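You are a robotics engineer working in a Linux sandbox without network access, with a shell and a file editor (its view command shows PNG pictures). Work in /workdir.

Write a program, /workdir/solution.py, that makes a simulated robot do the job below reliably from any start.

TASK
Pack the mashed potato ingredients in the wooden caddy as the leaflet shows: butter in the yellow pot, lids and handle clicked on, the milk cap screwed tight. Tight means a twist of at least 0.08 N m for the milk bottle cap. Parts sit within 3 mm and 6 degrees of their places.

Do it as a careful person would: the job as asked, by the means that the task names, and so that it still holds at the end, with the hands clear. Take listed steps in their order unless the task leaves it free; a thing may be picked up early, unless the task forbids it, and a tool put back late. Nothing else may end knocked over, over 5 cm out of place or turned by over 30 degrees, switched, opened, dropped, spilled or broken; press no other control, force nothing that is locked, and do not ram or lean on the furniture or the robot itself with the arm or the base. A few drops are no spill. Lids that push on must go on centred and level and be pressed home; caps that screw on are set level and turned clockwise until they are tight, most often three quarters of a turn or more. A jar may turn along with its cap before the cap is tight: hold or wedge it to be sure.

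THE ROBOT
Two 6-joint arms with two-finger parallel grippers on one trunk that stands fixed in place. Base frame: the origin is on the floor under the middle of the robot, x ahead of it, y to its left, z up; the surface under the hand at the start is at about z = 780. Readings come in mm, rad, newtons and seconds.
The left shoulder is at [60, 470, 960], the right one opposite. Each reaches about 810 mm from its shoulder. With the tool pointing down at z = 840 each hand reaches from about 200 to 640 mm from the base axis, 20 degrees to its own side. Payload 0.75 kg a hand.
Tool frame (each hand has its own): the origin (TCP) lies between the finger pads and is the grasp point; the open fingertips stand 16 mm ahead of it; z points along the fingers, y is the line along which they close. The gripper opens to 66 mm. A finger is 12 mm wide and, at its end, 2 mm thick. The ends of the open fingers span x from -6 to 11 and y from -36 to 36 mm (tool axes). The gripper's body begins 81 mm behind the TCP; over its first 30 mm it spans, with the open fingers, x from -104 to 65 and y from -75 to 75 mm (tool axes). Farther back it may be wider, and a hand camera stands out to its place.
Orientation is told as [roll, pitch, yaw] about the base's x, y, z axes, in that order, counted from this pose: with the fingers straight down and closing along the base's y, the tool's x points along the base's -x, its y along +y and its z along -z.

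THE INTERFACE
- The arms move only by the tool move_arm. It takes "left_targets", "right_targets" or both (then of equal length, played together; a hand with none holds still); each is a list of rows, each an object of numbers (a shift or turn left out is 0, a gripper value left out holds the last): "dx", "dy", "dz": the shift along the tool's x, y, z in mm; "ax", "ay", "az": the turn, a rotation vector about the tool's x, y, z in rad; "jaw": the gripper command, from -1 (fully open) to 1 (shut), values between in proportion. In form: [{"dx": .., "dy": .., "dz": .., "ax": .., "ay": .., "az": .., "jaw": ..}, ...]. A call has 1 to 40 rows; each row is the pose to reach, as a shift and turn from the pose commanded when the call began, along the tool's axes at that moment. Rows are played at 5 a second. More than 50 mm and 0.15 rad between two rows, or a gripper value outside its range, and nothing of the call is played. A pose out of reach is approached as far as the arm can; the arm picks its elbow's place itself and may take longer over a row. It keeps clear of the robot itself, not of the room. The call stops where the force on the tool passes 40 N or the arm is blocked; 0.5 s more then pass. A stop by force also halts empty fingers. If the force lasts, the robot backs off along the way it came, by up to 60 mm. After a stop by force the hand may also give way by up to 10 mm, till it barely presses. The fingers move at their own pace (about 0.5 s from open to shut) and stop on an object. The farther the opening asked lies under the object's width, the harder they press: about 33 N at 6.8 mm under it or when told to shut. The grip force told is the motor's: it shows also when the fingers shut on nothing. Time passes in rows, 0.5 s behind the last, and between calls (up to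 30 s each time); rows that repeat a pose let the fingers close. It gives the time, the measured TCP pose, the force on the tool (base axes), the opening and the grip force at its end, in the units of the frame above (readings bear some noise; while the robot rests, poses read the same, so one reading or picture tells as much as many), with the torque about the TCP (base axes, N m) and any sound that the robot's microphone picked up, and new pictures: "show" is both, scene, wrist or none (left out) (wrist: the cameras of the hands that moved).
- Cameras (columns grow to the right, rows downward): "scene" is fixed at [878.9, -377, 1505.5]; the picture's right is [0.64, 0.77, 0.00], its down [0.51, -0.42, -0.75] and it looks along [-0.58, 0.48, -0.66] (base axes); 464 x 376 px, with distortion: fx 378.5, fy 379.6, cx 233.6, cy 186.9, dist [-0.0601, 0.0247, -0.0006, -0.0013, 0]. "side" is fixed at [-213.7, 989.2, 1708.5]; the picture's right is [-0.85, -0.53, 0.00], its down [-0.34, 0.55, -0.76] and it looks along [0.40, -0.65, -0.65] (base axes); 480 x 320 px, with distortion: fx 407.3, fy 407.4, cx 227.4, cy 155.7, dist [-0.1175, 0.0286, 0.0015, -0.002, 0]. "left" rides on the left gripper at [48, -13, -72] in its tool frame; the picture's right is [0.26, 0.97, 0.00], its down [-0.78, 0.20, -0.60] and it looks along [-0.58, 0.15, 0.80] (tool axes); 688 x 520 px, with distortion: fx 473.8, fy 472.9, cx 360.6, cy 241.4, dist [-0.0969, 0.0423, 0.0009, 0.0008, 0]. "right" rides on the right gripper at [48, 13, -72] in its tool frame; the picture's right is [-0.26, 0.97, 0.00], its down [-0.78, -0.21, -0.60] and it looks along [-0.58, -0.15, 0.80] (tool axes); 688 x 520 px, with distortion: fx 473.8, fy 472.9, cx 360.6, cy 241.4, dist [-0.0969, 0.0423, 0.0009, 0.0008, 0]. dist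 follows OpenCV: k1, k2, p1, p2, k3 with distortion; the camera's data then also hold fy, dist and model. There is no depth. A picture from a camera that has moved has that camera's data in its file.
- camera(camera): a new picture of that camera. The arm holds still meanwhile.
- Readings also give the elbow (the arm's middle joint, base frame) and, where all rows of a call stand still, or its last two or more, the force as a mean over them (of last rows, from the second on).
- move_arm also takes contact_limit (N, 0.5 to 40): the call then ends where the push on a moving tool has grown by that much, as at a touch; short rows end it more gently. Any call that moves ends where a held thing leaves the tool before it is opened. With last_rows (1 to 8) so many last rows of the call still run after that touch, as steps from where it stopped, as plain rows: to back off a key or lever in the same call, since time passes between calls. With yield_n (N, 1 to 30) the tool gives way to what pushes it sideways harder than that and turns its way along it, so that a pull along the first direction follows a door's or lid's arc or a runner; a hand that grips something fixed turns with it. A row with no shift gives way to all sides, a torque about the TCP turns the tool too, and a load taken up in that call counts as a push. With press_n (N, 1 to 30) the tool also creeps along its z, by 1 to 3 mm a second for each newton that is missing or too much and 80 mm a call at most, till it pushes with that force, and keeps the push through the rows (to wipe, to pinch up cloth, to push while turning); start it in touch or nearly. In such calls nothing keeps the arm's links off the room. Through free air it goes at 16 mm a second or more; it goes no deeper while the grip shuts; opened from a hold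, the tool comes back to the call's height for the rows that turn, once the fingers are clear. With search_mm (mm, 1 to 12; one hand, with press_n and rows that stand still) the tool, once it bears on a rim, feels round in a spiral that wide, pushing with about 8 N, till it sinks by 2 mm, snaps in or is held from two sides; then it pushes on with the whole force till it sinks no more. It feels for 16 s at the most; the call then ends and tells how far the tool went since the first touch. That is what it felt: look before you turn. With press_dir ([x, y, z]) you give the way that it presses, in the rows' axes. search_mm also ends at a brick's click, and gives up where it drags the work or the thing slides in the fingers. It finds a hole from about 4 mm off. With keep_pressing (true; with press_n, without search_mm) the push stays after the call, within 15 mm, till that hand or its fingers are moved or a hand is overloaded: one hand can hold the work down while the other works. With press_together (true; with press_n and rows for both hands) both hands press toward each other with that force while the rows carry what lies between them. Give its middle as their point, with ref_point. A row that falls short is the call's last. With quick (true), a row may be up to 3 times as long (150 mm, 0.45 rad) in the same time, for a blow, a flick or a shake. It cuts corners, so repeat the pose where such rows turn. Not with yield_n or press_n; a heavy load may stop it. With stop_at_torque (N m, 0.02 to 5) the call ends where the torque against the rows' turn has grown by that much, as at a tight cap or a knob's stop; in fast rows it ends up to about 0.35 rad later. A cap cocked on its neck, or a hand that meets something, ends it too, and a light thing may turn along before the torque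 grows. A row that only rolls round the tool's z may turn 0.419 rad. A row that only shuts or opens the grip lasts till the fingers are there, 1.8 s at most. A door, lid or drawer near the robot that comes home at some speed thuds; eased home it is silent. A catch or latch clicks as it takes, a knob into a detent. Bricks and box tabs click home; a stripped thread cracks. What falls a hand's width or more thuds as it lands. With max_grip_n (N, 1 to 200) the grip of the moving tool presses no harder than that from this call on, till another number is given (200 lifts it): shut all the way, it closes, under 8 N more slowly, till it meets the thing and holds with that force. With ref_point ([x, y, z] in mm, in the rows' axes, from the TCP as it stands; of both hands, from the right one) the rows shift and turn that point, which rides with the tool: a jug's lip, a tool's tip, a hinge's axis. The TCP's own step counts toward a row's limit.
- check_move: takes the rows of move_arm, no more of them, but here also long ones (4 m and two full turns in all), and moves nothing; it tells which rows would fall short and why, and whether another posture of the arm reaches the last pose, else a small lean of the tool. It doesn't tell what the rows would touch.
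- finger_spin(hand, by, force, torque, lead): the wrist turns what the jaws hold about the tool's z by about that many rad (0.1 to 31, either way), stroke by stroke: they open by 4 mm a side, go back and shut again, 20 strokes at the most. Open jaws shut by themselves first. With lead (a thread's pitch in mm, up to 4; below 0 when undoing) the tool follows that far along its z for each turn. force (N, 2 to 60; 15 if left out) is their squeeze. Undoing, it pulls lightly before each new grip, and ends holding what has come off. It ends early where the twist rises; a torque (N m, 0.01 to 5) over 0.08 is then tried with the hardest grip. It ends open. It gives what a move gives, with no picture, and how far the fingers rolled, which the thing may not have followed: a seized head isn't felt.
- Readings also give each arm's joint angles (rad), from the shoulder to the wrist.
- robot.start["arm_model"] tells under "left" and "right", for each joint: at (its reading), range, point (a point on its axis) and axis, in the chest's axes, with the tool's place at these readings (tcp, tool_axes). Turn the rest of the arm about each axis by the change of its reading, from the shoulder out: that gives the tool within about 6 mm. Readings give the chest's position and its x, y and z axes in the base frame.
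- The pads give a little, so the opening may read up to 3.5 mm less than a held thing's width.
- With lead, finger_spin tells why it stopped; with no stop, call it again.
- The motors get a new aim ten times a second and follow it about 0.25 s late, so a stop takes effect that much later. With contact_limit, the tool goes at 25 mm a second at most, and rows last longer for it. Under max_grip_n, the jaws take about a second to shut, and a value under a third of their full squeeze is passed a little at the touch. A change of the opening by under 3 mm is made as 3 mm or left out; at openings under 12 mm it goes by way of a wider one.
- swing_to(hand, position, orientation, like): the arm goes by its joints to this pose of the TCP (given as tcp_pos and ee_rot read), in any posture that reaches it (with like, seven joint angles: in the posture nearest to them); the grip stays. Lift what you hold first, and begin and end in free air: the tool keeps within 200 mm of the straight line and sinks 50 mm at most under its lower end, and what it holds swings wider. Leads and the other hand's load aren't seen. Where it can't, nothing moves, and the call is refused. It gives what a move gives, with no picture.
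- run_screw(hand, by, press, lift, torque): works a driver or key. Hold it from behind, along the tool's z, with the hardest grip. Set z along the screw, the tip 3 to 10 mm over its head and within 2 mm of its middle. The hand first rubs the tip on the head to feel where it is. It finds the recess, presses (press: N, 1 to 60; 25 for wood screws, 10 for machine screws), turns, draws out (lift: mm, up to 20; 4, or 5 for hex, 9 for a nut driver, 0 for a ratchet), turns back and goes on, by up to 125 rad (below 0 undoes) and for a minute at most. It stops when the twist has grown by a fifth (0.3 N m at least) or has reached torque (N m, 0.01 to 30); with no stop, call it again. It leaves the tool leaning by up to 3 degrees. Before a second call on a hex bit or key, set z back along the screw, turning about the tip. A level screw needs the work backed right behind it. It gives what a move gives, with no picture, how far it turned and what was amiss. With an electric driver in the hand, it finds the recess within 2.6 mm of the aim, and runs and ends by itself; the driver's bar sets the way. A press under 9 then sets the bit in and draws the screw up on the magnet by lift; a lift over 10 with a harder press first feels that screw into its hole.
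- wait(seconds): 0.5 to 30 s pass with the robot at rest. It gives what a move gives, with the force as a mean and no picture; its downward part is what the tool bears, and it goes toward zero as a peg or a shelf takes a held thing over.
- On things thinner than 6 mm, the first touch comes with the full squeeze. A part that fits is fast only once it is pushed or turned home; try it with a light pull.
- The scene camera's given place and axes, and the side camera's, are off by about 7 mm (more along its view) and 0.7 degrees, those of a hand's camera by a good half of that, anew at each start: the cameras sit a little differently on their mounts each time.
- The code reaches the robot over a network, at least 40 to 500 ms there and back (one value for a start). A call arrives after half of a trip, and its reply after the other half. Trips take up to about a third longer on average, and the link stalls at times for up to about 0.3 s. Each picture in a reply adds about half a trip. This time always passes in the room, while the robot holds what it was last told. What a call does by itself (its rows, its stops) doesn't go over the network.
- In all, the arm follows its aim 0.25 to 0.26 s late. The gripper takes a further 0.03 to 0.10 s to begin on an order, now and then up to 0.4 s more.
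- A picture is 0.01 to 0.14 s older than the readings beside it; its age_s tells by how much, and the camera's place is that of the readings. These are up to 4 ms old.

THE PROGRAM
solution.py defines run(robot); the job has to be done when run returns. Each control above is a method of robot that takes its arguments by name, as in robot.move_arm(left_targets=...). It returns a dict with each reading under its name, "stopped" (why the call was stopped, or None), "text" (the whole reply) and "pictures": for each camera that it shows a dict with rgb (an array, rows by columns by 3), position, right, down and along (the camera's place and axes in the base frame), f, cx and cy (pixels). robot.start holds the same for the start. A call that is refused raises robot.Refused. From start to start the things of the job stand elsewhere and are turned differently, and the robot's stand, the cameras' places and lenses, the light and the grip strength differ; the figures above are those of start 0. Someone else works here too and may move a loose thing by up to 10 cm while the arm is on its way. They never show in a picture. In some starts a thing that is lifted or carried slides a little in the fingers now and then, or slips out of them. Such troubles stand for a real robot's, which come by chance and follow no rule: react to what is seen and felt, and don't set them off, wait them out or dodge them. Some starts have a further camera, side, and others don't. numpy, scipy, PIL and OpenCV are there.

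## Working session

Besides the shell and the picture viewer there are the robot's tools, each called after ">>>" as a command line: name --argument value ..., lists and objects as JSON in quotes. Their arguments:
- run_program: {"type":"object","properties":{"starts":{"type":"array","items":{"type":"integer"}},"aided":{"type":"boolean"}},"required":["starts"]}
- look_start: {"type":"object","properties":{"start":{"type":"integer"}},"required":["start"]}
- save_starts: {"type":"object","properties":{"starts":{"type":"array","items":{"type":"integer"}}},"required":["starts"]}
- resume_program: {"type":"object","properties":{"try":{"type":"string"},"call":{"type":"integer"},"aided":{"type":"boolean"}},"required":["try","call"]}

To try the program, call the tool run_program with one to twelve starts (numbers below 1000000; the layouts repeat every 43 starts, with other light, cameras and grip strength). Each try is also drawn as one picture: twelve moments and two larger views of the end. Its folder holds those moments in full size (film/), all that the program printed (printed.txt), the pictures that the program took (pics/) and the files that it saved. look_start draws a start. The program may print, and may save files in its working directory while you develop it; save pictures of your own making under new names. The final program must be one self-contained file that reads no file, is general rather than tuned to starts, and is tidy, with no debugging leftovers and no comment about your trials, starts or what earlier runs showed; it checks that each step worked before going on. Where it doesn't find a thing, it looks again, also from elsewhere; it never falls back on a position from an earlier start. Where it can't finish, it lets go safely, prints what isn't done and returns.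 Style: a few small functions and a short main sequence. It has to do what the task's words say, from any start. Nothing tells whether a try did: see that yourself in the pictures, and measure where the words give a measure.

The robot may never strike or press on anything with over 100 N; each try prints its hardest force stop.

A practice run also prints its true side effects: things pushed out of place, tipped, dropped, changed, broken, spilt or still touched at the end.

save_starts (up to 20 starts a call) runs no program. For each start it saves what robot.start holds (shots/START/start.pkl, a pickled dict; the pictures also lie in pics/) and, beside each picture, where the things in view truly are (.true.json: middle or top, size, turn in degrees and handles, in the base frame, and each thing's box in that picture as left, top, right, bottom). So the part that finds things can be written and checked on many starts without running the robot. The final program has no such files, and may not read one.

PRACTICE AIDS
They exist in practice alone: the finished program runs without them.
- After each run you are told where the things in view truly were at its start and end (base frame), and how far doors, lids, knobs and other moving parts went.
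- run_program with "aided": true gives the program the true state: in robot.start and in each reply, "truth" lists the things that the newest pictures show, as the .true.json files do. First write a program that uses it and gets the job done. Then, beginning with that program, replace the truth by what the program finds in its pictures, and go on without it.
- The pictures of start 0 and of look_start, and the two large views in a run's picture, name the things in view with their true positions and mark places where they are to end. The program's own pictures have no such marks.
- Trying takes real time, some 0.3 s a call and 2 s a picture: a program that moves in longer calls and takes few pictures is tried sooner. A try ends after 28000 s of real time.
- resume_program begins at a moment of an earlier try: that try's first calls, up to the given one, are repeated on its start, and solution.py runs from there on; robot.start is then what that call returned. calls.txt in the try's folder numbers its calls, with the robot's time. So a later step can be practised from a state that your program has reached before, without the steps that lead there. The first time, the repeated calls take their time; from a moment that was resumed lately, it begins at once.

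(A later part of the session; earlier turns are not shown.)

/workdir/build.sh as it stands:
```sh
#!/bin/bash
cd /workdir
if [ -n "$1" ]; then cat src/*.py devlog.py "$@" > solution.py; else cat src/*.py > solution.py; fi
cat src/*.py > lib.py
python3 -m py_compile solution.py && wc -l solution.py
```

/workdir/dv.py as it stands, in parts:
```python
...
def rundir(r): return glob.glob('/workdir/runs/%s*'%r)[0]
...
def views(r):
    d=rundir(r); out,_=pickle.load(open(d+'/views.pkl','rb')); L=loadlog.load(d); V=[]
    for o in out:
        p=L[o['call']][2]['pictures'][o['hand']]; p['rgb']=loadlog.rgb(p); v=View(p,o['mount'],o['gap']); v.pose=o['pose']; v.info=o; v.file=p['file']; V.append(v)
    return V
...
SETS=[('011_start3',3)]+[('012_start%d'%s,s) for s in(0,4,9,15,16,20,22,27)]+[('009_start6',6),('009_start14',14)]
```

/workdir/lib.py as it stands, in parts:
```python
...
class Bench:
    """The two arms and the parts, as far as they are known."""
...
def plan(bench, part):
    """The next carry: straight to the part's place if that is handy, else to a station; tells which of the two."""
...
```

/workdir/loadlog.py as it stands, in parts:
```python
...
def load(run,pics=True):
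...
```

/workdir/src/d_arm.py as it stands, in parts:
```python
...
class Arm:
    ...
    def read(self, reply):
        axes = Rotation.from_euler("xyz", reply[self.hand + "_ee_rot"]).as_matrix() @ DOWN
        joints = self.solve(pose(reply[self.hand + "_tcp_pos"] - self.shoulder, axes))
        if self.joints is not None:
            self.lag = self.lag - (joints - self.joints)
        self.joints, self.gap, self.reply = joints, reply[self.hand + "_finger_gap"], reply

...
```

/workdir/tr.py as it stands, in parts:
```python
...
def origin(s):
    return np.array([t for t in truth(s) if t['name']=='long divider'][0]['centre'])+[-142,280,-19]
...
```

```bash
cd /workdir; cat src/h_grip.py src/i_carry.py src/j_fit.py src/k_pack.py
```

```text
# ---------------------------------------------------------------- choosing a grip

Carry = namedtuple("Carry", "cost arm grip start end")


def reaches(arm, twins, grip, rise, turning=False):
    """Pairs of a cost and one of a part's twin poses at which the arm can hold it by this grip, cheapest first."""
    found = []
    for twin in twins:
        tool = twin @ grip
        q = arm.angles(tool)
        others = [shifted(tool, rise * Z)] + [twin @ pose(axes=turn(spin * Z)) @ grip for spin in (0.5, -0.5) * turning]
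        room = arm.room(q) > 0 and min(arm.room(q), *(arm.room(arm.angles(T)) for T in others))
        if room > 0:
            found.append((2 * (1 + tool[2, 2]) + 0.1 * q[3] ** 2 + 0.04 * q[5] ** 2 + 10 * max(0.35 - room, 0) ** 2, twin))
    return sorted(found, key=first)


def crowding(arm, part, T, grip, gap, bodies):
    """A cost for how near the hand comes to other things when it takes or leaves the part at T."""
    tool, fingers = T @ grip, finger_dots(round(min(gap, OPEN)))
    tools = [tool, tool @ pose(-20 * Z), tool @ pose(-45 * Z), shifted(tool, 20 * Z)]
    blades = np.vstack([apply(T, fingers) for T in tools])
    hand = np.vstack([apply(T, PALM_DOTS) for T in tools] + [apply(arm.forearm(arm.angles(tool)), FOREARM_DOTS)])
    if (blades[:, 2] - ground(blades)).min() < -0.5:
        return np.inf
    free = min(clearance(blades[blades[:, 2] > ground(blades) + 7], bodies, 7),
               clearance(hand, bodies + [(part.shape, T)], 20) / 2 - 2)
    return 1.5 / free - 1.5 / 7 if free > 0.5 else np.inf


def stance(bench, arm, part, start, end):
    """The cheapest way for an arm to carry a part between two poses."""
    bodies = bench.obstacles(part, part.seat if part.kind == "cube" else None)
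    options, best, pivot = [], Carry(np.inf, arm, None, start, end), part.hold * Z
    starts = [(20 * abs(lean), spins(start @ pose(pivot, turn(lean * X)) @ pose(-pivot), part.spin_steps[0]))
              for lean in part.leans]
    for (cost, grip), (strain, twins) in product(part.grips(), starts):
        picks = reaches(arm, twins, grip, 25)
        drops = picks and reaches(arm, spins(end, part.spin_steps[1]), grip, part.depth + 15, part.kind == "cap")
        if drops:
            options.append((cost + strain + picks[0][0] + drops[0][0], cost + strain, grip, picks, drops))
    for bound, cost, grip, picks, drops in takewhile(lambda option: option[0] < best.cost, sorted(options, key=first)):
        pick = cheapest(picks, lambda T: crowding(arm, part, T, grip, part.width + 14, bodies))
        if cost + pick[0] + drops[0][0] < best.cost:
            drop = cheapest(drops, lambda T: crowding(arm, part, T, grip, part.width + part.opening, bodies))
            best = min(best, Carry(cost + pick[0] + drop[0], arm, grip, pick[1], drop[1]), key=first)
    return best


def best_stance(bench, part, start, end):
    return min((stance(bench, arm, part, start, end) for arm in bench.arms), key=first)


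def stations(bench, part, near, lying=False):
    """Free places on the board where a part can be put down for a new grip, nearest to a point first."""
    axes = [turn(spin * Z) for spin in (np.arange(4) * np.pi / 4 if part.kind == "divider" else [0])]
    if lying:
        axes = [turn(heading * Z) @ turn(-np.pi / 2 * Y) for heading in (0.7, -0.7)]
    bodies, found = bench.obstacles(part), []
    for x, y, R in product(range(-100, 160, 20), range(-400, 401, 25), axes):
        dots = apply(pose([x, y, 0], R), part.dots)
        if (ground(dots) == 0).all() and clearance(dots * [1, 1, 0] + 20 * Z, bodies, 19) > 17:
            found.append(pose([x, y, lying * part.width / 2], R))
    return sorted(found, key=lambda T: np.linalg.norm(T[:2, 3] - near[:2]))


def plan(bench, part):
    """The next carry: straight to the part's place if that is handy, else to a station; tells which of the two."""
    direct = best_stance(bench, part, part.pose, part.goal)
    if direct.cost < 2.5 or part.kind == "handle":
        return direct, True
    relays = [(direct.cost - 1, direct, True)]
    for station in stations(bench, part, (part.pose + part.goal)[:3, 3] / 2 - 150 * X)[:90:3]:
        carry = best_stance(bench, part, part.pose, station)
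        if carry.cost < min(relays, key=first)[0]:
            relays.append((carry.cost + best_stance(bench, part, station, part.goal).cost, carry, False))
        if sum(relay[0] < np.inf for relay in relays) > 4:
            break
    if min(relays, key=first)[0] == np.inf and part.pose[2, 2] < 0.3:
        turns = [best_stance(bench, part, part.pose, T) for T in stations(bench, part, part.pose[:3, 3] / 2, True)[:12]]
        relays += [(carry.cost, carry, False) for carry in turns]
    return min(relays, key=first)[1:]


# ---------------------------------------------------------------- taking and leaving parts

def hover(bench, arm, part, grip):
    """Brings the open hand over the part, where its camera sees it well."""
    bodies, lead = bench.obstacles(), part.height - part.hold + 28
    for back, aside in product((lead, lead + 20, lead - 12), (15, 0, 30, -15)):
        q = arm.angles(part.pose @ grip @ pose([aside, 0, -back]))
        if arm.room(q) > 0 and clearance(arm.dots(q), bodies) > 4:
            return travel(bench, arm, q)
    raise Trouble(f"the {arm.hand} hand cannot get over the {part.name}")


def spot(bench, part, view):
    """Measures the pose of a resting part in a view; tells whether it is there."""
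    doubt = rest_doubt(part.pose, 3) if isinstance(part, Round) else spread(2, 2, 1, 0.005, 0.005, 0.01)
    bodies = bench.obstacles(part)
    if part.kind == "cube" and part.packed:
        bodies = bench.obstacles(part, part.seat) + [(part.seat.shape, shifted(part.seat.pose, -22 * Z))]
    fit = Search(part.shape, part.pose, doubt + spread(0, 0, 0.5 if part.packed else 1.5, 0, 0, 0), view, bodies)
    note(view, 'spot', part, fit)  # dev
    if fit.found:
        part.pose = fit.pose
    return fit.found


def clasp(arm, part, grip):
    """Closes the hand on a part whose pose has just been measured."""
    tool = part.pose @ grip
    before = tool @ pose(-(part.height - part.hold + 12) * Z)
    arm.reach(before, gap=part.width + 14)
    arm.trim(before, 1.5)
    arm.reach(tool, 4)
    arm.trim(tool, 1.2)
    arm.set_jaws(0, max_grip_n=part.squeeze)
    tell('grip', to_twist(inverse(tool) @ arm.tool), arm)  # dev
    if not fills(arm, part):
        withdraw(arm, part)
        raise Trouble(f"the fingers missed the {part.name}")
    grasp = inverse(arm.tool) @ part.pose
    centre = apply(grasp, apply(grip, PAD))
    square = np.cross(grasp[:3, :3] @ grip[:3, 1], Y) * (part.kind in ("divider", "cube"))
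    arm.held, arm.grasp = part, pose(centre * [1, 0, 1], turn(square)) @ pose(-centre) @ grasp


def fills(arm, part):
    """Whether the fingers stand as they do on this part."""
    return part.width - 2.5 - 0.12 * part.width < arm.gap < part.width + 2.5


def take(bench, part, carry):
    """Looks at a part from close by and grips it."""
    arm, lean = carry.arm, inverse(part.pose) @ carry.start
    park(bench, arm.other)
    arm.set_jaws(OPEN)
    hover(bench, arm, part, lean @ carry.grip)
    view = look(arm)
    if part.packed:
        track(bench, view)
    if not spot(bench, part, view):
        if isinstance(part, Round) and not part.packed:
            part.lose(part.pose)
        raise Trouble(f"the {part.name} is not where it was")
    part.pose, arm.heard = part.pose @ lean, ""
    clasp(arm, part, carry.grip)


def withdraw(arm, part):
    arm.set_jaws(part.width + part.opening)
    arm.reach(arm.tool @ pose(-(part.height - part.hold + 20) * Z), 4)
    arm.set_jaws(OPEN)


def release(arm):
    part, arm.held = arm.held, None
    part.pose = arm.tool @ arm.grasp
    withdraw(arm, part)


def lift_to(bench, arm, end):
    """Lifts the held part clear and carries it to above a pose."""
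    part = arm.held
    arm.reach(shifted(arm.tool, (20 if isinstance(part, Round) else 32) * Z), 4)
    travel(bench, arm, arm.angles(shifted(end, (part.depth + 15) * Z) @ inverse(arm.grasp)))


def set_down(arm, end):
    bring(arm, end, 8, 2.5)
    bring(arm, end, 0, step=2)
    arm.bear([arm.joints], -2 * Z)
    part = arm.held
    release(arm)
    part.pose = end


def watch(bench, arm, eye):
    """Lets a hand's camera measure how the part sits in this hand, and where its seat is."""
    part, view = arm.held, look(eye)
    doubt = in_outer_frame(inverse(arm.grasp) @ pose(PAD), spread(1.5, 1 if eye is arm.other else 0.5, 2, 0.015, 0.04, 0.012))
    fit = Search(part.shape, arm.tool @ arm.grasp, doubt, view, bench.things())
    note(view, 'held', part, fit, arm.tool @ arm.grasp)  # dev
    if fit.found:
        arm.grasp = inverse(arm.tool) @ fit.pose
    view.covers.append((part.shape, arm.tool @ arm.grasp))
    track(bench, view)
    if part.seat is not bench.caddy:
        spot(bench, part.seat, view)


def facing(arm, place):
    """That place, upright and turned as the held part is."""
    return pose(place[:3, 3], levelled(arm.tool @ arm.grasp, 0)[:3, :3])


def bring(arm, goal, height, tolerance=np.inf, step=4):
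    """Brings the held part to that height above a goal."""
    tool = shifted(goal, height * Z) @ inverse(arm.grasp)
    arm.reach(tool, step)
    arm.trim(tool, tolerance, tries=5 * (tolerance < np.inf))
    at('at %.0f' % height, arm, goal)  # dev


def rub(arm, place, start, end, wander):
    """Lowers the held part slowly while it wanders, so that it drops into the opening it meets."""
    tool = lambda numbers: place(*numbers) @ inverse(arm.grasp)
    arm.reach(tool(start), 3)
    arm.trim(tool(start), 1.5, 60, 2)
    arm.play([arm.angles(tool(numbers)) for numbers in start + SHARES * np.subtract(end, start) + wander])


# ---------------------------------------------------------------- fitting parts

SHARES = np.linspace(0, 1, 36)[1:, None]
SWAY = np.sin(7 * np.pi * SHARES)
SPIRAL = SHARES * np.c_[np.cos(8 * np.pi * SHARES), np.sin(8 * np.pi * SHARES)]


def askew(part, along, near_across, near_height, far_across, far_height):
    """A long part's pose in its goal's frame, from a shift along it and the places of its two ends."""
    yaw, pitch = np.array([near_across - far_across, near_height - far_height]) / (2 * part.half)
    return pose([along, (near_across + far_across) / 2, (near_height + far_height) / 2], turn([0, -pitch, yaw]))


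def divider_move(part, near, far):
    """Start, end and wander of a divider's next rub: over the crossing, one end after the other, then down."""
    middle = (near + far) / 2
    if not part.slots[0] and middle > 35:
        return (0, 0, 41, 0, 41), (0, 0, 30, 0, 30), SWAY * (1.2, 2.5, 0, 2.5, 0)
    if near > 22:
        return (-1, 0, 27, 0, 33), (-1, 0, 17, 0, 29), SWAY * (0, 4.5, 0, -1.5, 0)
    if far > 22:
        return (1.5, 0, 19, 0, 29), (1.5, 0, 18, 0, 17), SWAY * (0, 0, 0, 4.5, 0)
    return (0, 0, middle, 0, middle), (0, 0, -5, 0, -5), SWAY * (0, 1.5, 0, 1.5, 0)


def handle_move(part, near, far):
    """The same for the handle: one leg after the other, then down."""
    if near > 19:
        return (0, 0, 26, 0, 34), (0, 0, 15, 0, 27), 3.5 * SPIRAL @ np.eye(2, 5)
    if far > 19:
        return (0, 0, 15, 0, 27), (0, 0, 13, 0, 13), SWAY * (0, 0, 0, 3.5, 0)
    return (0, 0, near, 0, far), (0, 0, 0, 0, 0), SWAY * (0, 1, 0, 1, 0)


def slot_in(bench, arm, part, move, slack):
    """Works a long part into its place, while the other hand watches its ends."""
    sights = apply(part.goal, corners(np.linspace(-part.half, part.half, 7), [0], [25, 45, 65]))
    if part.kind == "handle":
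        sights = apply(part.goal, corners((-part.half, part.half), [0], [28, 45, 70, 100]))
        aim(bench, arm.other, part.goal[:3, 3] + 55 * Z, 330, 0.2, 0.7, sights, bench.things())
    else:
        aim(bench, arm.other, part.goal[:3, 3] + 25 * Z, 270, 0.9 if part.slots[0] else 0.5, 0.85, sights)
    for attempt in range(20):
        watch(bench, arm, arm.other)
        goal = min(spins(part.goal, np.pi), key=lambda T: T[:3, 0] @ (T - arm.base)[:3, 3])
        now = inverse(goal) @ arm.tool @ arm.grasp
        flip = pose(axes=turn(np.pi * (now[0, 0] < 0) * Z))
        ends = apply(now @ flip, np.outer([part.half, -part.half], X))
        print('   ends', np.round(ends[0] - [part.half, 0, 0], 1), np.round(ends[1] - [-part.half, 0, 0], 1))  # dev
        if ends[:, 2].max() < slack:
            return
        if attempt % 7 == 6:
            bring(arm, goal @ flip, part.depth + 8)
        else:
            rub(arm, lambda *numbers: goal @ askew(part, *numbers) @ flip, *move(part, *ends[:, 2]))
    raise Trouble(f"the {part.name} does not go in")


def fit_divider(bench, arm, part):
    slot_in(bench, arm, part, divider_move, 3)
    drift = levelled(bench.caddy.pose, 0)
    if strides(np.eye(4), drift, 12, 0.08) > 1:
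        arm.reach(inverse(drift) @ arm.tool, 2)
        carry_along(bench, inverse(drift))
        watch(bench, arm, arm.other)
    release(arm)


def push_home(bench, arm, part):
    """Presses the held part till it snaps: in the grip, then, harder than the grip can hold, with the fingertips."""
    if arm.press((8, 14, 19)):
        return
    grip = inverse(arm.grasp)
    release(arm)
    tips = pose(apply(part.goal, (part.height + 2) * Z), arm.tool[:3, :3]) @ pose(-TIP)
    arm.set_jaws(5)
    arm.reach(shifted(tips, 8 * Z))
    arm.trim(shifted(tips, 8 * Z), 1.5)
    arm.reach(tips, 2)
    with suppress(Trouble):
        arm.press((20, 26, 31, 36))
    arm.reach(shifted(tips, 25 * Z))
    arm.set_jaws(OPEN)
    if "snap" not in arm.heard:
        raise Trouble(f"the {part.name} does not snap home")
    part.pose = part.goal


def fit_handle(bench, arm, part):
    slot_in(bench, arm, part, handle_move, 7)
    push_home(bench, arm, part)


def fit_lid(bench, arm, part):
    watch(bench, arm, arm)
    goal = facing(arm, part.goal)
    bring(arm, goal, 11, 0.8)
    bring(arm, goal, 0, step=2.5)
    push_home(bench, arm, part)


def fit_pot(bench, arm, part):
    watch(bench, arm, arm)
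    bring(arm, facing(arm, part.goal), part.depth + 8, 2.5)


def fit_butter(bench, arm, part):
    watch(bench, arm, arm)
    goal = facing(arm, part.goal)
    bring(arm, goal, 29, 0.8)
    bring(arm, goal, 2, step=2.5)
    release(arm)


def fit_shaker(bench, arm, part):
    for radius in (1.5, 3, 2, 4, 3):
        bring(arm, facing(arm, part.goal), 17)
        watch(bench, arm, arm)
        goal = facing(arm, part.goal)
        rub(arm, lambda *by: shifted(goal, by), (0, 0, 11), (0, 0, 3), radius * SPIRAL @ np.eye(2, 3))
        bring(arm, goal, -1)
        if (arm.tool @ arm.grasp - goal)[2, 3] < 5:
            return release(arm)
    raise Trouble(f"the {part.name} does not go into its ring")


def sweep(bench, arm, place):
    """The postures before and after a place, clockwise, through which the hand can turn what it holds there."""
    bodies = bench.obstacles(arm.held.seat) + arm.other.bodies
    free = lambda q: arm.room(q) > -0.03 and clearance(arm.dots(q), bodies) > 5
    posture = lambda spin: arm.angles(place @ pose(axes=turn(spin * Z)) @ inverse(arm.grasp))
    back, on = (list(takewhile(free, map(posture, side * np.arange(0.05, 1.3, 0.1)))) for side in (1, -1))
    return back[::-1], on


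def fit_cap(bench, arm, part):
    """Turns the cap on in strokes, with the bottle pressed down and wedged in a corner, till the twist stays high."""
    watch(bench, arm, arm)
    goal = facing(arm, part.goal)
    bring(arm, goal, 15, 0.8)
    bring(arm, goal, 3, step=2.5)
    arm.bear([arm.joints] + sweep(bench, arm, shifted(goal, 3 * Z))[1], -6 * Z)
    corner = pose(apply(part.seat.goal, [-10, 10, part.place[2, 3] + 1]), goal[:3, :3])
    bring(arm, facing(arm, corner), 1)
    stroke, turns, tight = sum(sweep(bench, arm, corner), []), 0, 0
    while tight < 2:
        if turns > 4 or len(stroke) < 5:
            raise Trouble("the cap does not get tight")
        arm.set_jaws(part.width + 10)
        arm.play([q for q in stroke[::-1] if q[5] < arm.joints[5]] + stroke[:1])
        arm.trim(arm.true(stroke[0]), 1.5)
        arm.set_jaws(0)
        twist = arm.bear(stroke, (-2.5, 2.5, -13 if turns < 2.2 else -18))
        turns, tight = turns + 0.1 * len(stroke) / (2 * np.pi), (tight + 1) * (twist > 0.125)
        print('    stroke', len(stroke), 'turns %.2f twist %.2f' % (turns, twist), arm.gap, arm.heard)  # dev


FITS = {"divider": fit_divider, "pot": fit_pot, "cube": fit_butter, "lid": fit_lid, "bottle": fit_pot, "cap": fit_cap,
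        "shaker": fit_shaker, "top": fit_lid, "handle": fit_handle}


# ---------------------------------------------------------------- packing

LOOSE = ("pot", "lid", "bottle", "cap")


def home_of(part):
    """Where a part belongs once all that is under it stands in its place."""
    return home_of(part.seat) @ part.place if part.seat else part.pose


def stand(arm, part):
    """Stands the held part, with what it is fastened to, in the middle of its cell."""
    bring(arm, facing(arm, home_of(part)), 1.5, 0.8)
    release(arm)


def offset(bench, arm, part, view):
    """How far a packed part stands from its place, as a view shows it; None if it doesn't show."""
    home = home_of(part)
    part.pose = pose([*part.pose[:2, 3], home[2, 3] - 19 * (part.kind == "cube")], home[:3, :3] @ levelled(part.pose, 0)[:3, :3])
    if not spot(bench, part, view):
        return None
    if part.kind in ("lid", "cap", "top"):
        part.seat.pose = part.pose @ inverse(part.place)
    print('    off', fmt((part.pose - home)[:3, 3])); truth(arm, part)  # dev
    return np.linalg.norm((part.pose - home)[:2, 3])


def deliver(bench, part):
    """Carries a part one stage on; tells whether it is then packed."""
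    if part.pose is None:
        find_again(bench, part)
    carry, direct = plan(bench, part)
    print(part.name, carry.arm.hand, direct, 'cost %.2f' % carry.cost, carry.grip is not None and 'tilt %.0f' % np.degrees(np.arccos(-carry.grip[2, 2])), 't%.0f' % carry.arm.reply['time'], 'call', bench.robot.n + bench.robot.n0)  # dev
    if carry.grip is None:
        raise Trouble(f"no hand can carry the {part.name}")
    arm = carry.arm
    take(bench, part, carry)
    lift_to(bench, arm, carry.end)
    if not direct:
        set_down(arm, carry.end)
        return False
    FITS[part.kind](bench, arm, part)
    if arm.held and part.kind in LOOSE:
        stand(arm, part)
    elif arm.held:
        release(arm)
    part.packed = True
    if not isinstance(part, Round):
        part.pose = part.goal
        return True
    view = look(arm)
    track(bench, view)
    miss = offset(bench, arm, part, view)
    if miss is None and part.kind != "cube":
        part.packed = False
        raise Trouble(f"the {part.name} is not seen in its place")
    part.miss = miss
    return True


def centre(bench, part, tolerance):
    """Grips a packed part again and shifts it, if it stands too far from its place; tells whether it is near enough."""
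    if part.kind not in LOOSE or part.miss < tolerance:
        return True
    carry = best_stance(bench, part, part.pose, part.pose)
    if carry.grip is None:
        raise Trouble(f"no hand can shift the {part.name}")
    take(bench, part, carry)
    stand(carry.arm, part)
    view = look(carry.arm)
    track(bench, view)
    part.miss = offset(bench, carry.arm, part, view) or part.miss
    return part.miss < tolerance


def let_go(bench, arm):
    """Frees a hand after a mishap: what it still holds is left at its place, or else stood on the board."""
    part = arm.held
    here = arm.tool @ arm.grasp
    if not fills(arm, part):
        arm.held = None
        part.packed = False
        return part.lose(here)
    if np.linalg.norm((here - part.goal)[:2, 3]) < 20 and (here - part.goal)[2, 3] < 6:
        return release(arm)
    ends = [part.pose] if part.kind == "handle" else stations(bench, part, here[:3, 3])
    for end in (T for station in ends for T in spins(station, part.spin_steps[1])):
        grip = inverse(arm.grasp)
        if reaches(arm, [end], grip, part.depth + 15) and crowding(arm, part, end, grip, part.width + 14, bench.obstacles()) < 1:
            lift_to(bench, arm, end)
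            return set_down(arm, end)
    raise Trouble(f"there is no place to put the {part.name} down")


def persist(bench, step, *arguments, tries=8):
    """Repeats a step till it says that it is done, and clears up after each mishap."""
    for attempt in range(tries):
        try:
            for arm in bench.arms:
                if arm.held:
                    let_go(bench, arm)
            if step(bench, *arguments):
                return
        except Trouble as trouble:
            print("Trying again:", trouble)
    raise Trouble(f"{tries} tries were not enough")


def get_ready(bench):
    for arm in bench.arms:
        arm.follow(arm.arc(arm.joints, arm.home))
    for arm in bench.arms:
        find_caddy(bench, arm)
        find_parts(bench, arm)
        park(bench, arm)
```

```bash
cd /workdir; cat devlog.py t_c.py pl.py dv.py tr.py s1.py loadlog.py; ls v/*.pkl
```

```text
import pickle, numpy as np
class Logged:
    def __init__(s,robot):
        s._r=robot; s.Refused=robot.Refused; s.start=robot.start; s._f=open('log.pkl','wb'); s._put("start",{},robot.start); s.n=0; s.n0=0; s.start0=robot.start
    def _put(s,name,kw,o):
        d={k:v for k,v in o.items() if k!='pictures'}
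        d['pictures']={c:{**{k:v for k,v in p.items() if k!='rgb'},'sig':p['rgb'][::40,::40].copy()} for c,p in o.get('pictures',{}).items()}
        pickle.dump((name,kw,d),s._f); s._f.flush()
    def note(s,**kw):
        pickle.dump(('note',kw,{}),s._f); s._f.flush()
    def __getattr__(s,name):
        f=getattr(s._r,name)
        def call(**kw):
            o=f(**kw); s.n+=1; s._put(name,kw,o); return o
        return call


def dev_start(robot):
    import time
    np.set_printoptions(suppress=True, precision=2, linewidth=200)
    robot = Logged(robot); snap = Arm.snap; robot.views = []
    def keep(arm):
        v = snap(arm); robot.views.append((v, dict(hand=arm.hand, q=arm.joints, call=robot.n, tag=getattr(robot, 'tag', None) if 'tag' in robot.__dict__ else None, tool=arm.tool, held=arm.held and arm.held.name, grasp=arm.grasp))); return v
    Arm.snap = keep
    return robot


def dev_end(robot, bench):
    out = [dict(d, pose=v.pose, mount=v.mount, gap=v.gap, quality=getattr(v, "quality", None), items=getattr(v, "items", [])) for v, d in robot.views]
    pickle.dump((out, [(a.base, a.errors, a.mount, a.sightings) for a in bench.arms]), open('views.pkl', 'wb'))


def save(robot, bench, label):
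    P = bench.parts
    bench.extra = bench.caddy.pose, [p.packed for p in P], 0
    state = dict(start={k: v for k, v in robot.start0.items()}, parts=[p.pose for p in P], extra=getattr(bench, 'extra', None),
                 arms=[{k: (P.index(v) if k == 'held' and v else v) for k, v in vars(a).items() if k not in ('robot', 'reply', 'other', 'view')} for a in bench.arms])
    pickle.dump(state, open('ck_%s_%d.pkl' % (label.replace(' ', '_'), robot.n + robot.n0), 'wb'))


def restore(robot, run, call):
    import glob
    state = pickle.load(open(glob.glob('/workdir/runs/%s*/ck_*_%d.pkl' % (run, call))[0], 'rb'))
    now, robot.start = robot.start, state['start']
    robot.start0, robot.n0 = state['start'], call
    bench = Bench(robot)
    for p, T in zip(bench.parts, state['parts']): p.pose = T
    for a, d in zip(bench.arms, state['arms']):
        d.pop('play', 0); d.pop('heard', 0); vars(a).update(d); a.held = None if d['held'] is None else bench.parts[d['held']]
        if a.hand + '_tcp_pos' in now: a.read(now)
    if state['extra']:
        bench.caddy.pose, packed, _ = state['extra']
        for p, k in zip(bench.parts, packed): p.packed = k
    for a in bench.arms: a.view.mount = a.mount
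    return bench


def truth_of(reply, origin):
    return {t['name']: (np.array(t['centre']) - origin, t['tilt'], t['yaw']) for t in reply.get('truth', [])}


def state(arm, goal, label=''):
    r = arm.reply; h = arm.hand
    print('   %-8s' % label, np.round(to_twist(inverse(goal) @ arm.tool @ arm.grasp) * [1, 1, 1, 57, 57, 57], 1), 'F', np.round(r[h + '_force']), 'gap %.1f' % arm.gap, ' '.join(l for l in r['text'].split('\n') if not l.startswith(('left', 'right', 'time', 'chest', 'truth')))[:200])


def log_moves(robot):
    play = Arm.play; robot.moves = []
    def logged(arm, path, *a, **k):
        start, lag = arm.joints, arm.lag
        ok = play(arm, path, *a, **k)
        robot.moves.append((arm.hand, start, lag, np.array(path), arm.joints, k, arm.held and arm.held.name, arm.reply['time']))
        pickle.dump(robot.moves, open('moves.pkl', 'wb'))
        return ok
    Arm.play = logged


def true_of(arm, name, origin):
    return [(np.array(t['centre']) - origin, t['tilt'], t['yaw']) for t in arm.reply.get('truth', []) if t['name'] == name]


DEG = np.array([1, 1, 1, 57.3, 57.3, 57.3])


def fmt(v):
    return '[' + ' '.join('%.1f' % x for x in v) + ']'


def note(view, label, part, fit, guess=None):
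    guess = part.pose if guess is None else guess
    print('    %s %s q%.2f n%d' % (label, part.name, fit.quality, fit.count), fmt(to_twist(inverse(pose(guess[:3, 3])) @ fit.pose @ inverse(pose(axes=guess[:3, :3]))) * DEG))
    view.items = getattr(view, 'items', []) + [(part.name, fit.pose)]


def extra(arm):
    r = arm.reply
    return ' | '.join(l for l in r['text'].split('\n') if not l.startswith(('left_', 'right_', 'left joints', 'right joints', 'time', 'chest', 'truth')))[:250]


def tell(label, twist, arm):
    print('   ', label, fmt(np.array(twist) * DEG), 'F', fmt(arm.reply[arm.hand + '_force']), 'gap %.1f' % arm.gap, extra(arm))


def at(label, arm, goal):
    T = arm.tool @ arm.grasp
    tell(label, to_twist(inverse(pose(goal[:3, 3])) @ T @ inverse(pose(axes=levelled(T, 0)[:3, :3]))), arm)


TRUE_NAMES = {'yellow pot': 'butter pot', 'green pot': 'celery leaves pot', 'blue pot': 'cream cheese pot', 'purple pot': 'garlic pot', 'butter': 'butter cube', 'milk bottle': 'small milk bottle', 'milk cap': 'milk bottle cap', 'salt': 'salt shaker', 'pepper': 'pepper shaker'}


def truth(arm, part):
    T = arm.reply.get('truth', [])
    L = [t for t in T if t['name'] == 'long divider']
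    name = TRUE_NAMES.get(part.name, part.name.replace(' lid', ' pot lid'))
    for t in T:
        if t['name'] == name and L:
            a = np.radians((L[0]['yaw'] + 180) % 180 - 90)
            c = turn(-a * Z) @ (np.array(t['centre']) - L[0]['centre'])
            print('    TRUE', part.name, fmt([c[0], c[1], t['foot_top_z'][0] - 792, t['foot_top_z'][1] - 792]), 'tilt', t['tilt'])


def yaws(arm):
    r = arm.call([{}], show='scene')
    T = {t['name']: t for t in r.get('truth', [])}
    print('     ', *['%s %s z%s yaw %s tilt %s;' % (n[-6:], T[n]['centre'][:2], T[n]['foot_top_z'][0] - 792, T[n]['yaw'], T[n]['tilt']) for n in ('small milk bottle', 'milk bottle cap') if n in T])


def run(robot):
    robot = dev_start(robot); bench = Bench(robot)
    try:
        get_ready(bench)
        for part in bench.parts:
            save(robot, bench, part.name)
            persist(bench, deliver, part, tries=5)
            persist(bench, centre, part, 1.8, tries=4)
        save(robot, bench, 'end')
        for arm in bench.arms: park(bench, arm)
    finally:
        dev_end(robot, bench)
from dv import *
import sys,time,tr
def bench_for(r,s,found=True):
    d=rundir(r); L=loadlog.load(d); _,A=pickle.load(open(d+'/views.pkl','rb'))
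    class R: start=L[0][2]
    b=Bench(R)
    for a,(base,e,m,sg) in zip(b.arms,A): a.base,a.errors,a.mount,a.sightings=base,e,m,sg
    F=pickle.load(open('v/found%d.pkl'%s,'rb'))
    for p in b.parts:
        if isinstance(p,Round): p.pose=F[p.name]
    return b
if __name__=='__main__':
  for r,s in [x for x in SETS if str(x[1]) in sys.argv[1:] or len(sys.argv)<2]:
    b=bench_for(r,s); out=[]; t=time.time()
    for p in b.parts:
        a=b.arms[p.side<0]; c,w=stance(b,a,p,p.pose,p.goal)
        if w is None: out.append('%s NONE'%p.name); p.pose=p.goal; continue
        g,A,B=w; out.append('%s %.1f t%d'%(p.name[0]+p.name.split()[-1][:3],c,np.degrees(np.arccos(-(B@g)[2,2])))); p.pose=B
    print(s,tr.origin(s)[:2],'%.0fs'%(time.time()-t),'; '.join(out),flush=True)
import pickle, glob, numpy as np, cv2
from lib import *
import loadlog
from mont import mont
np.set_printoptions(suppress=True,precision=2,linewidth=170)
def rundir(r): return glob.glob('/workdir/runs/%s*'%r)[0]
def draw(v,items,sc=2,im=None,hide=True,bodies=(),r=11):
    if im is None: im=cv2.resize((255*(v.rgb[:,:,::-1]/255.)**0.75).astype(np.uint8),None,fx=sc,fy=sc,interpolation=cv2.INTER_CUBIC)
    for it in items:
        shape,T=it[:2]; col=it[2] if len(it)>2 else (0,255,0)
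        E=shape.edges(apply(inverse(T),v.pose[:3,3])); P=apply(T,E[:,:3])
        P=P[v.sees(P,[(shape,T)]+list(bodies))] if hide else P[v.frames(apply(inverse(v.pose),P))]
        for u in (v.pixels(apply(inverse(v.pose),P))+.5)*sc-.5:
            cv2.circle(im,tuple((u*16).round().astype(int)),r,col,-1,cv2.LINE_AA,4)
    return im
def crop(v,im,p,half,sc=2):
    u=((v.pixels(apply(inverse(v.pose),np.array([p],float)))[0]+.5)*sc).astype(int)
    im=cv2.copyMakeBorder(im,*[half+2000]*4,cv2.BORDER_CONSTANT)
    u=np.clip(u,-1990,3000)+2000
    return im[u[1]:u[1]+2*half,u[0]:u[0]+2*half]
def ray(v,uv):
    K=np.array([[v.focal[0],0,v.centre[0]],[0,v.focal[1],v.centre[1]],[0,0,1]])
    x=cv2.undistortPoints(np.array(uv,float).reshape(1,1,2),K,v.lens)[0,0]
    return v.pose[:3,3],v.pose[:3,:3]@unit(np.array([*x,1]))
def onplane(v,uv,axis,val):
    o,d=ray(v,uv); return o+d*(val-o[axis])/d[axis]
def tri(obs):
    A=0;b=0
    for v,uv in obs:
        o,d=ray(v,uv); M=np.eye(3)-np.outer(d,d); A=A+M; b=b+M@o
    return np.linalg.solve(A,b)
def views(r):
    d=rundir(r); out,_=pickle.load(open(d+'/views.pkl','rb')); L=loadlog.load(d); V=[]
    for o in out:
        p=L[o['call']][2]['pictures'][o['hand']]; p['rgb']=loadlog.rgb(p); v=View(p,o['mount'],o['gap']); v.pose=o['pose']; v.info=o; v.file=p['file']; V.append(v)
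    return V
def ortho(v,T,xr,yr,sc=4,step=10,gam=0.6):
    """rectify the picture on the plane z=0 of frame T, with a labelled grid"""
    xs=np.arange(xr[0],xr[1],1/sc); ys=np.arange(yr[1],yr[0],-1/sc)
    G=np.stack([*np.meshgrid(xs,ys),np.zeros((len(ys),len(xs)))],-1)
    uv=v.pixels(apply(inverse(v.pose)@T,G)).astype(np.float32)
    im=(255*(cv2.remap(v.rgb[:,:,::-1].copy(),uv,None,cv2.INTER_CUBIC)/255.)**gam).astype(np.uint8); o=im.copy()
    for x in range(int(np.ceil(xr[0]/step))*step,xr[1],step):
        u=int((x-xr[0])*sc); cv2.line(o,(u,0),(u,len(ys)),(255,255,0),1)
    for y in range(int(np.ceil(yr[0]/step))*step,yr[1],step):
        u=int((yr[1]-y)*sc); cv2.line(o,(0,u),(len(xs),u),(255,255,0),1)
    im=cv2.addWeighted(im,.75,o,.25,0)
    for x in range(int(np.ceil(xr[0]/step))*step,xr[1],step): cv2.putText(im,str(x),(int((x-xr[0])*sc)-10,len(ys)-4),0,.38,(0,255,255),1)
    for y in range(int(np.ceil(yr[0]/step))*step,yr[1],step): cv2.putText(im,str(y),(1,int((yr[1]-y)*sc)+4),0,.38,(0,255,255),1)
    return im
def stack(v,p,half,sc):
    """crop around a world point, upright, returns image and mapping"""
    u=v.pixels(apply(inverse(v.pose),np.array([p],float)))[0]
    return u
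def zoom(v,p,half,sc,items=(),gam=0.8):
    im=cv2.resize((255*(v.rgb[:,:,::-1]/255.)**gam).astype(np.uint8),None,fx=sc,fy=sc,interpolation=cv2.INTER_CUBIC)
    if items: im=draw(v,items,sc,im,r=14)
    return crop(v,im,p,half,sc)[::-1,::-1].copy()
def pfit(make,p,insts,widths=(4,3,2,1.5,1,1),verbose=True,dof=(0,1)):
    """make(p)->Shape; insts: list of [T,views,bodies]; fits p and the poses' dof"""
    keys=list(p); p=dict(p); p0=dict(p)
    for w in widths:
        n=len(keys); N=n+len(dof)*len(insts); H=np.eye(N)*0.05; g=np.zeros(N); sh=make(p); alt=[make({**p,k:p[k]+.01}) for k in keys]; ms=[]
        for i,(T,vs,bodies) in enumerate(insts):
            for v in vs:
                eye=apply(inverse(T),v.pose[:3,3]); E=sh.edges(eye); seen=v.sees(apply(T,E[:,:3]),[(sh,T)]+bodies)
                if seen.sum()<5: continue
                own=inverse(v.pose)@T; uv,nr=v.outline(own,E[seen]); off,st=v.steps(uv,nr,int(2+1.8*w))
                mer=np.minimum(st/.1,1)**2*np.exp(-.5*(off/w)**2); k=np.arange(len(uv)),mer.argmax(1); r=off[k]; m=mer[k]; ms.append(m)
                J=np.zeros((len(uv),N))
                for j,s2 in enumerate(alt):
                    E2=s2.edges(eye)
                    if len(E2)==len(E): J[:,j]=((v.pixels(apply(own,E2[seen,:3]))-uv)*nr).sum(1)*100
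                for j,d in enumerate(dof):
                    e=1e-2 if d<3 else 1e-4
                    J[:,n+i*len(dof)+j]=((v.pixels(apply(own@from_twist(np.eye(6)[d]*e),E[seen,:3]))-uv)*nr).sum(1)/e
                Wt=J.T*m/(w*w+2*r*r); H+=Wt@J; g+=Wt@r
        x=np.linalg.solve(H+np.eye(N)*.3,g)
        for j,k in enumerate(keys): p[k]+=x[j]
        for i,it in enumerate(insts):
            t=np.zeros(6); t[list(dof)]=x[n+i*len(dof):n+(i+1)*len(dof)]; it[0]=it[0]@from_twist(t)
    sd=np.sqrt(np.diag(np.linalg.inv(H)))
    if verbose: print(' '.join('%s=%.1f(%.1f)'%(k,p[k],sd[j]) for j,k in enumerate(keys)),'q=%.2f'%np.concatenate(ms).mean())
    return p
import tr
NAMES={'butter pot':'yellow pot','celery leaves pot':'green pot','cream cheese pot':'blue pot','garlic pot':'purple pot','butter cube':'butter','yellow pot lid':'yellow lid','green pot lid':'green lid','blue pot lid':'blue lid','purple pot lid':'purple lid','small milk bottle':'milk bottle','milk bottle cap':'milk cap','salt shaker':'salt','pepper shaker':'pepper'}
def true_parts(s):
    o=tr.origin(s%43); return {NAMES[t['name']]:(np.array(t['centre'])-o,t['tilt'],t['yaw'],t['foot_top_z'][0]-792) for t in tr.truth(s%43) if t['name'] in NAMES}
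SETS=[('011_start3',3)]+[('012_start%d'%s,s) for s in(0,4,9,15,16,20,22,27)]+[('009_start6',6),('009_start14',14)]
import json,glob,numpy as np,collections
def truth(s):
    d={}
    for f in sorted(glob.glob('/workdir/shots/%d/pics/*.true.json'%s)):
        for t in json.load(open(f))['things']:
            d[(t['name'],tuple(t['centre']))]=t
    return list(d.values())
NOM={'cream cheese pot':(-67,205),'celery leaves pot':(-67,290),'garlic pot':(-67,375),'green pot lid':(23,205),'butter cube':(23,290),'butter pot':(23,375),'yellow pot lid':(113,205),'purple pot lid':(113,290),'blue pot lid':(113,375),'small milk bottle':(-57,-195),'milk bottle cap':(-72,-265),'salt shaker':(-12,-320),'pepper shaker':(-12,-382)}
def origin(s):
    return np.array([t for t in truth(s) if t['name']=='long divider'][0]['centre'])+[-142,280,-19]
if __name__=='__main__':
  for s in range(30):
    T=truth(s); o=origin(s); out=[]
    for t in T:
        c=np.array(t['centre'])-o
        if t['name'] in NOM and (np.hypot(*(c[:2]-NOM[t['name']]))>30 or t['tilt']>3): out.append('%s(%d,%d,%d%s)'%(t['name'].replace('small ','').replace(' pot lid','L').replace('milk bottle cap','cap').split()[0][:7],*c,' t%d'%t['tilt'] if t['tilt'] else ''))
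    print(s,o[:2].astype(int),' '.join(out))
from dv import *
import sys
r=sys.argv[1]; V=views(r); K={p.name:p for p in kit()}
idx=[int(a) for a in sys.argv[2:]]
ims=[]; sc=2 if len(idx)==1 else 1
for i in idx:
    v=V[i]; items=[]
    for sh,T in v.info.get('items',[]): items.append((K[sh].shape,T,(255,0,255) if sh!='caddy' else (0,255,0)))
    ims.append(draw(v,items,sc,r=9 if sc==2 else 12)[::-1,::-1].copy())
mont(ims,'v/a.png',min(len(ims),2 if len(ims)<5 else 3),1 if len(ims)<5 else .67,idx)
print(len(V))
import pickle, glob, cv2, numpy as np, os
def load(run,pics=True):
    if not os.path.isdir(run): run=glob.glob('/workdir/runs/%s_*'%run)[0]
    fn=glob.glob(run+'/**/log.pkl',recursive=True)[0]
    L=[]; f=open(fn,'rb')
    while True:
        try: L.append(pickle.load(f))
        except EOFError: break
    if pics:
        files={c:sorted(glob.glob(run+'/pics/*_%s.png'%c),key=lambda s:int(os.path.basename(s).split('_')[0])) for c in ['left','right','scene','side']}
        for c in files:
            ps=[o['pictures'][c] for n,k,o in L if c in o.get('pictures',{})]
            fs=files[c]
            if len(fs)==len(ps):
                for p,x in zip(ps,fs): p['file']=x
            else:
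                i=0
                for p in ps:
                    for j in range(i,len(fs)):
                        if np.array_equal(cv2.imread(fs[j])[::40,::40,::-1],p['sig']): p['file']=fs[j]; i=j+1; break
    return L
def rgb(p): return cv2.imread(p['file'])[:,:,::-1].copy()
v/found0.pkl
v/found14.pkl
v/found15.pkl
v/found16.pkl
v/found20.pkl
v/found22.pkl
v/found27.pkl
v/found3.pkl
v/found4.pkl
v/found6.pkl
v/found9.pkl
```

```bash
cd /workdir; cat > pl.py <<'EOF'
from dv import *
import sys,time,tr
def bench_for(r,s,found=True):
    d=rundir(r); L=loadlog.load(d); _,A=pickle.load(open(d+'/views.pkl','rb'))
    class R: start=L[0][2]
    b=Bench(R)
    for a,(base,e,m,sg) in zip(b.arms,A): a.base,a.errors,a.mount,a.sightings=base,e,m,sg
    F=pickle.load(open('v/found%d.pkl'%s,'rb'))
    for p in b.parts:
        if isinstance(p,Round): p.pose=F[p.name]
    return b
if __name__=='__main__':
  for r,s in [x for x in SETS if str(x[1]) in sys.argv[1:] or len(sys.argv)<2]:
    b=bench_for(r,s); out=[]; t=time.time()
    for p in b.parts:
        txt=p.name[0]+p.name.split()[-1][:3]
        for k in range(3):
            t1=time.time(); c,direct=plan(b,p)
            if c.grip is None: txt+=' NONE'; p.pose=p.goal; break
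            txt+=' %s%.1f t%d'%(c.arm.hand[0],c.cost,np.degrees(np.arccos(-(c.end@c.grip)[2,2])))+('(%.0fs)'%(time.time()-t1) if time.time()-t1>3 else ''); p.pose=c.end
            if direct: break
            txt+=' ->(%d,%d)'%tuple(c.end[:2,3])
        out.append(txt); p.packed=True
    print(s,tr.origin(s)[:2],'%.0fs'%(time.time()-t),'; '.join(out),flush=True)
EOF
./build.sh t_c.py; timeout 560 python3 pl.py 6 3 0 4 9 2>&1 | tail -30
```

```text
1835 solution.py
Traceback (most recent call last):
  File "/workdir/pl.py", line 14, in <module>
    b=bench_for(r,s); out=[]; t=time.time()
  File "/workdir/pl.py", line 6, in bench_for
    b=Bench(R)
  File "/workdir/lib.py", line 1018, in __init__
    self.arms = [Arm(robot, "left"), Arm(robot, "right")]
                 ~~~^^^^^^^^^^^^^^^
  File "/workdir/lib.py", line 659, in __init__
    self.view = View(picture, self.mount, self.gap)
                ~~~~^^^^^^^^^^^^^^^^^^^^^^^^^^^^^^^
  File "/workdir/lib.py", line 448, in __init__
    self.rgb = picture["rgb"]
               ~~~~~~~^^^^^^^
KeyError: 'rgb'
```

```bash
cd /workdir; python3 - <<'EOF'
s=open('pl.py').read()
s=s.replace("    class R: start=L[0][2]\n","    class R: start=L[0][2]\n    for p in R.start['pictures'].values(): p['rgb']=np.zeros((520,688,3),np.uint8)\n")
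open('pl.py','w').write(s)
EOF
(timeout 560 python3 pl.py 6 3 0 4 9 > /tmp/a.txt 2>&1 & timeout 560 python3 pl.py 15 16 20 22 27 14 > /tmp/b.txt 2>&1; wait); cat /tmp/a.txt /tmp/b.txt
```

```text
3 [518. -50.] 16s ldiv r2.9 t25(6s); ldiv r1.0 t25; rdiv r0.4 t10; ypot l1.9 t45; gpot l0.9 t29; bpot l0.7 t29; ppot l0.2 t14; bbut l2.3 t40; ylid l2.6 t40(4s); glid l0.8 t29; blid l0.7 t29; plid l0.4 t19; mbot r0.1 t14; mcap r0.2 t14; ssal r1.8 t50; ppep r0.0 t0; stop r0.2 t4; ptop r0.1 t0; hhan r2.4 t52
0 [318. 100.] 12s ldiv r0.5 t14; ldiv l2.2 t35; rdiv r0.5 t14; ypot l0.1 t0; gpot l0.0 t0; bpot l0.0 t5; ppot l0.0 t0; bbut l0.0 t0; ylid l0.2 t4; glid l0.2 t0; blid l0.2 t5; plid l0.2 t0; mbot r0.1 t10; mcap r0.3 t10; ssal r0.0 t5; ppep r0.0 t0; stop r0.1 t0; ptop r0.1 t0; hhan l0.1 t10
4 [418. -50.] 8s ldiv r0.2 t0; ldiv r0.3 t4; rdiv r0.2 t4; ypot l0.4 t25; gpot l0.2 t15; bpot l0.1 t10; ppot l0.0 t0; bbut l0.6 t25; ylid l0.6 t25; glid l0.2 t15; blid l0.2 t10; plid l0.2 t0; mbot r0.0 t4; mcap r0.0 t0; ssal r0.0 t0; ppep r0.0 t0; stop r0.1 t0; ptop r0.1 t0; hhan r0.7 t31
9 [518.  50.] 43s ldiv NONE; ldiv r0.2 t4(30s) ->(-100,-75) l0.4 t10; rdiv r1.7 t29; ypot l0.5 t25; gpot l0.1 t10; bpot l0.1 t14; ppot l0.0 t0; bbut l0.5 t25; ylid l0.5 t25; glid l0.2 t10; blid l0.3 t14; plid l0.2 t10; mbot r0.7 t29; mcap r1.1 t35; ssal r0.5 t25; ppep r0.2 t14; stop r0.5 t20; ptop NONE; hhan l2.4 t52
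6 [418. -50.] 9s ldiv r0.2 t0; ldiv r0.3 t4; rdiv r0.2 t4; ypot l0.5 t25; gpot l0.2 t14; bpot l0.1 t10; ppot l0.0 t0; bbut l0.5 t25; ylid l0.5 t25; glid l0.3 t14; blid l0.2 t10; plid l0.2 t0; mbot r0.0 t4; mcap r0.0 t0; ssal r0.0 t0; ppep r0.0 t0; stop r0.1 t0; ptop r0.1 t0; hhan r0.7 t27
15 [318. -50.] 18s ldiv r0.2 t0; ldiv r0.3 t4; rdiv r0.3 t4; ypot l0.2 t14; gpot l0.0 t4; bpot l0.0 t5; ppot l0.0 t0; bbut l0.2 t14; ylid l0.3 t14; glid l0.2 t4; blid l0.3 t5; plid l0.2 t0; mbot r0.0 t4; mcap r0.0 t4; ssal r1.6 t50(7s) ->(-80,-175) r0.0 t0; ppep r0.0 t0; stop r0.1 t4; ptop r0.1 t5; hhan r0.2 t14
16 [468. -50.] 7s ldiv r0.4 t10; ldiv r0.5 t14; rdiv r0.2 t4; ypot l1.1 t35; gpot l0.5 t25; bpot l0.3 t19; ppot l0.1 t10; bbut l1.0 t35; ylid l1.0 t35; glid l0.5 t25; blid l0.4 t19; plid l0.2 t10; mbot r0.0 t4; mcap r0.0 t4; ssal r0.0 t0; ppep r0.0 t0; stop r0.1 t0; ptop r0.1 t0; hhan r1.4 t43
20 [368.  50.] 28s ldiv r0.4 t10; ldiv r1.4 t29; rdiv r0.2 t4; ypot l0.1 t10; gpot l0.0 t0; bpot l0.0 t5; ppot l1.9 t45; bbut NONE; ylid l0.2 t10; glid l0.2 t0; blid l0.2 t5; plid l0.2 t0; mbot r0.0 t4; mcap r0.0 t4; ssal r0.0 t0; ppep r0.0 t0; stop r0.1 t4; ptop r0.3 t5; hhan l0.3 t22
22 [468.  50.] 18s ldiv r1.2 t29; ldiv r0.2 t0(10s) ->(-100,-50) l0.3 t4; rdiv r0.8 t25; ypot l0.1 t14; gpot l0.0 t4; bpot l0.0 t5; ppot l0.0 t0; bbut l0.2 t14; ylid l0.3 t14; glid l0.2 t0; blid l0.2 t5; plid l0.2 t0; mbot r0.4 t19; mcap r0.5 t19; ssal r0.3 t15; ppep r0.0 t5; stop r0.2 t10; ptop r0.1 t5; hhan l1.4 t43
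27 [468. 100.] 53s ldiv r1.0 t19(14s) ->(-100,-50) l0.1 t0; ldiv r0.2 t4(28s) ->(-100,-75) l0.3 t4; rdiv r2.0 t40; ypot l0.1 t10; gpot l0.0 t0; bpot l0.0 t5; ppot l0.0 t0; bbut l0.0 t4; ylid l0.2 t10; glid l0.2 t0; blid l0.2 t0; plid l0.2 t0; mbot l0.6 t29; mcap r1.0 t35; ssal r0.3 t20; ppep r1.7 t54; stop r0.6 t20; ptop r0.4 t14; hhan l0.9 t31
14 [318. -50.] 11s ldiv r0.2 t0; ldiv r0.3 t4; rdiv r0.3 t4; ypot l0.2 t10; gpot l0.0 t4; bpot l0.0 t5; ppot l0.0 t0; bbut l0.2 t10; ylid l0.2 t10; glid l0.2 t4; blid l0.2 t5; plid l0.2 t0; mbot r0.0 t0; mcap r0.1 t4; ssal r0.0 t0; ppep r0.0 t0; stop r0.1 t4; ptop r0.3 t10; hhan r0.1 t14
```

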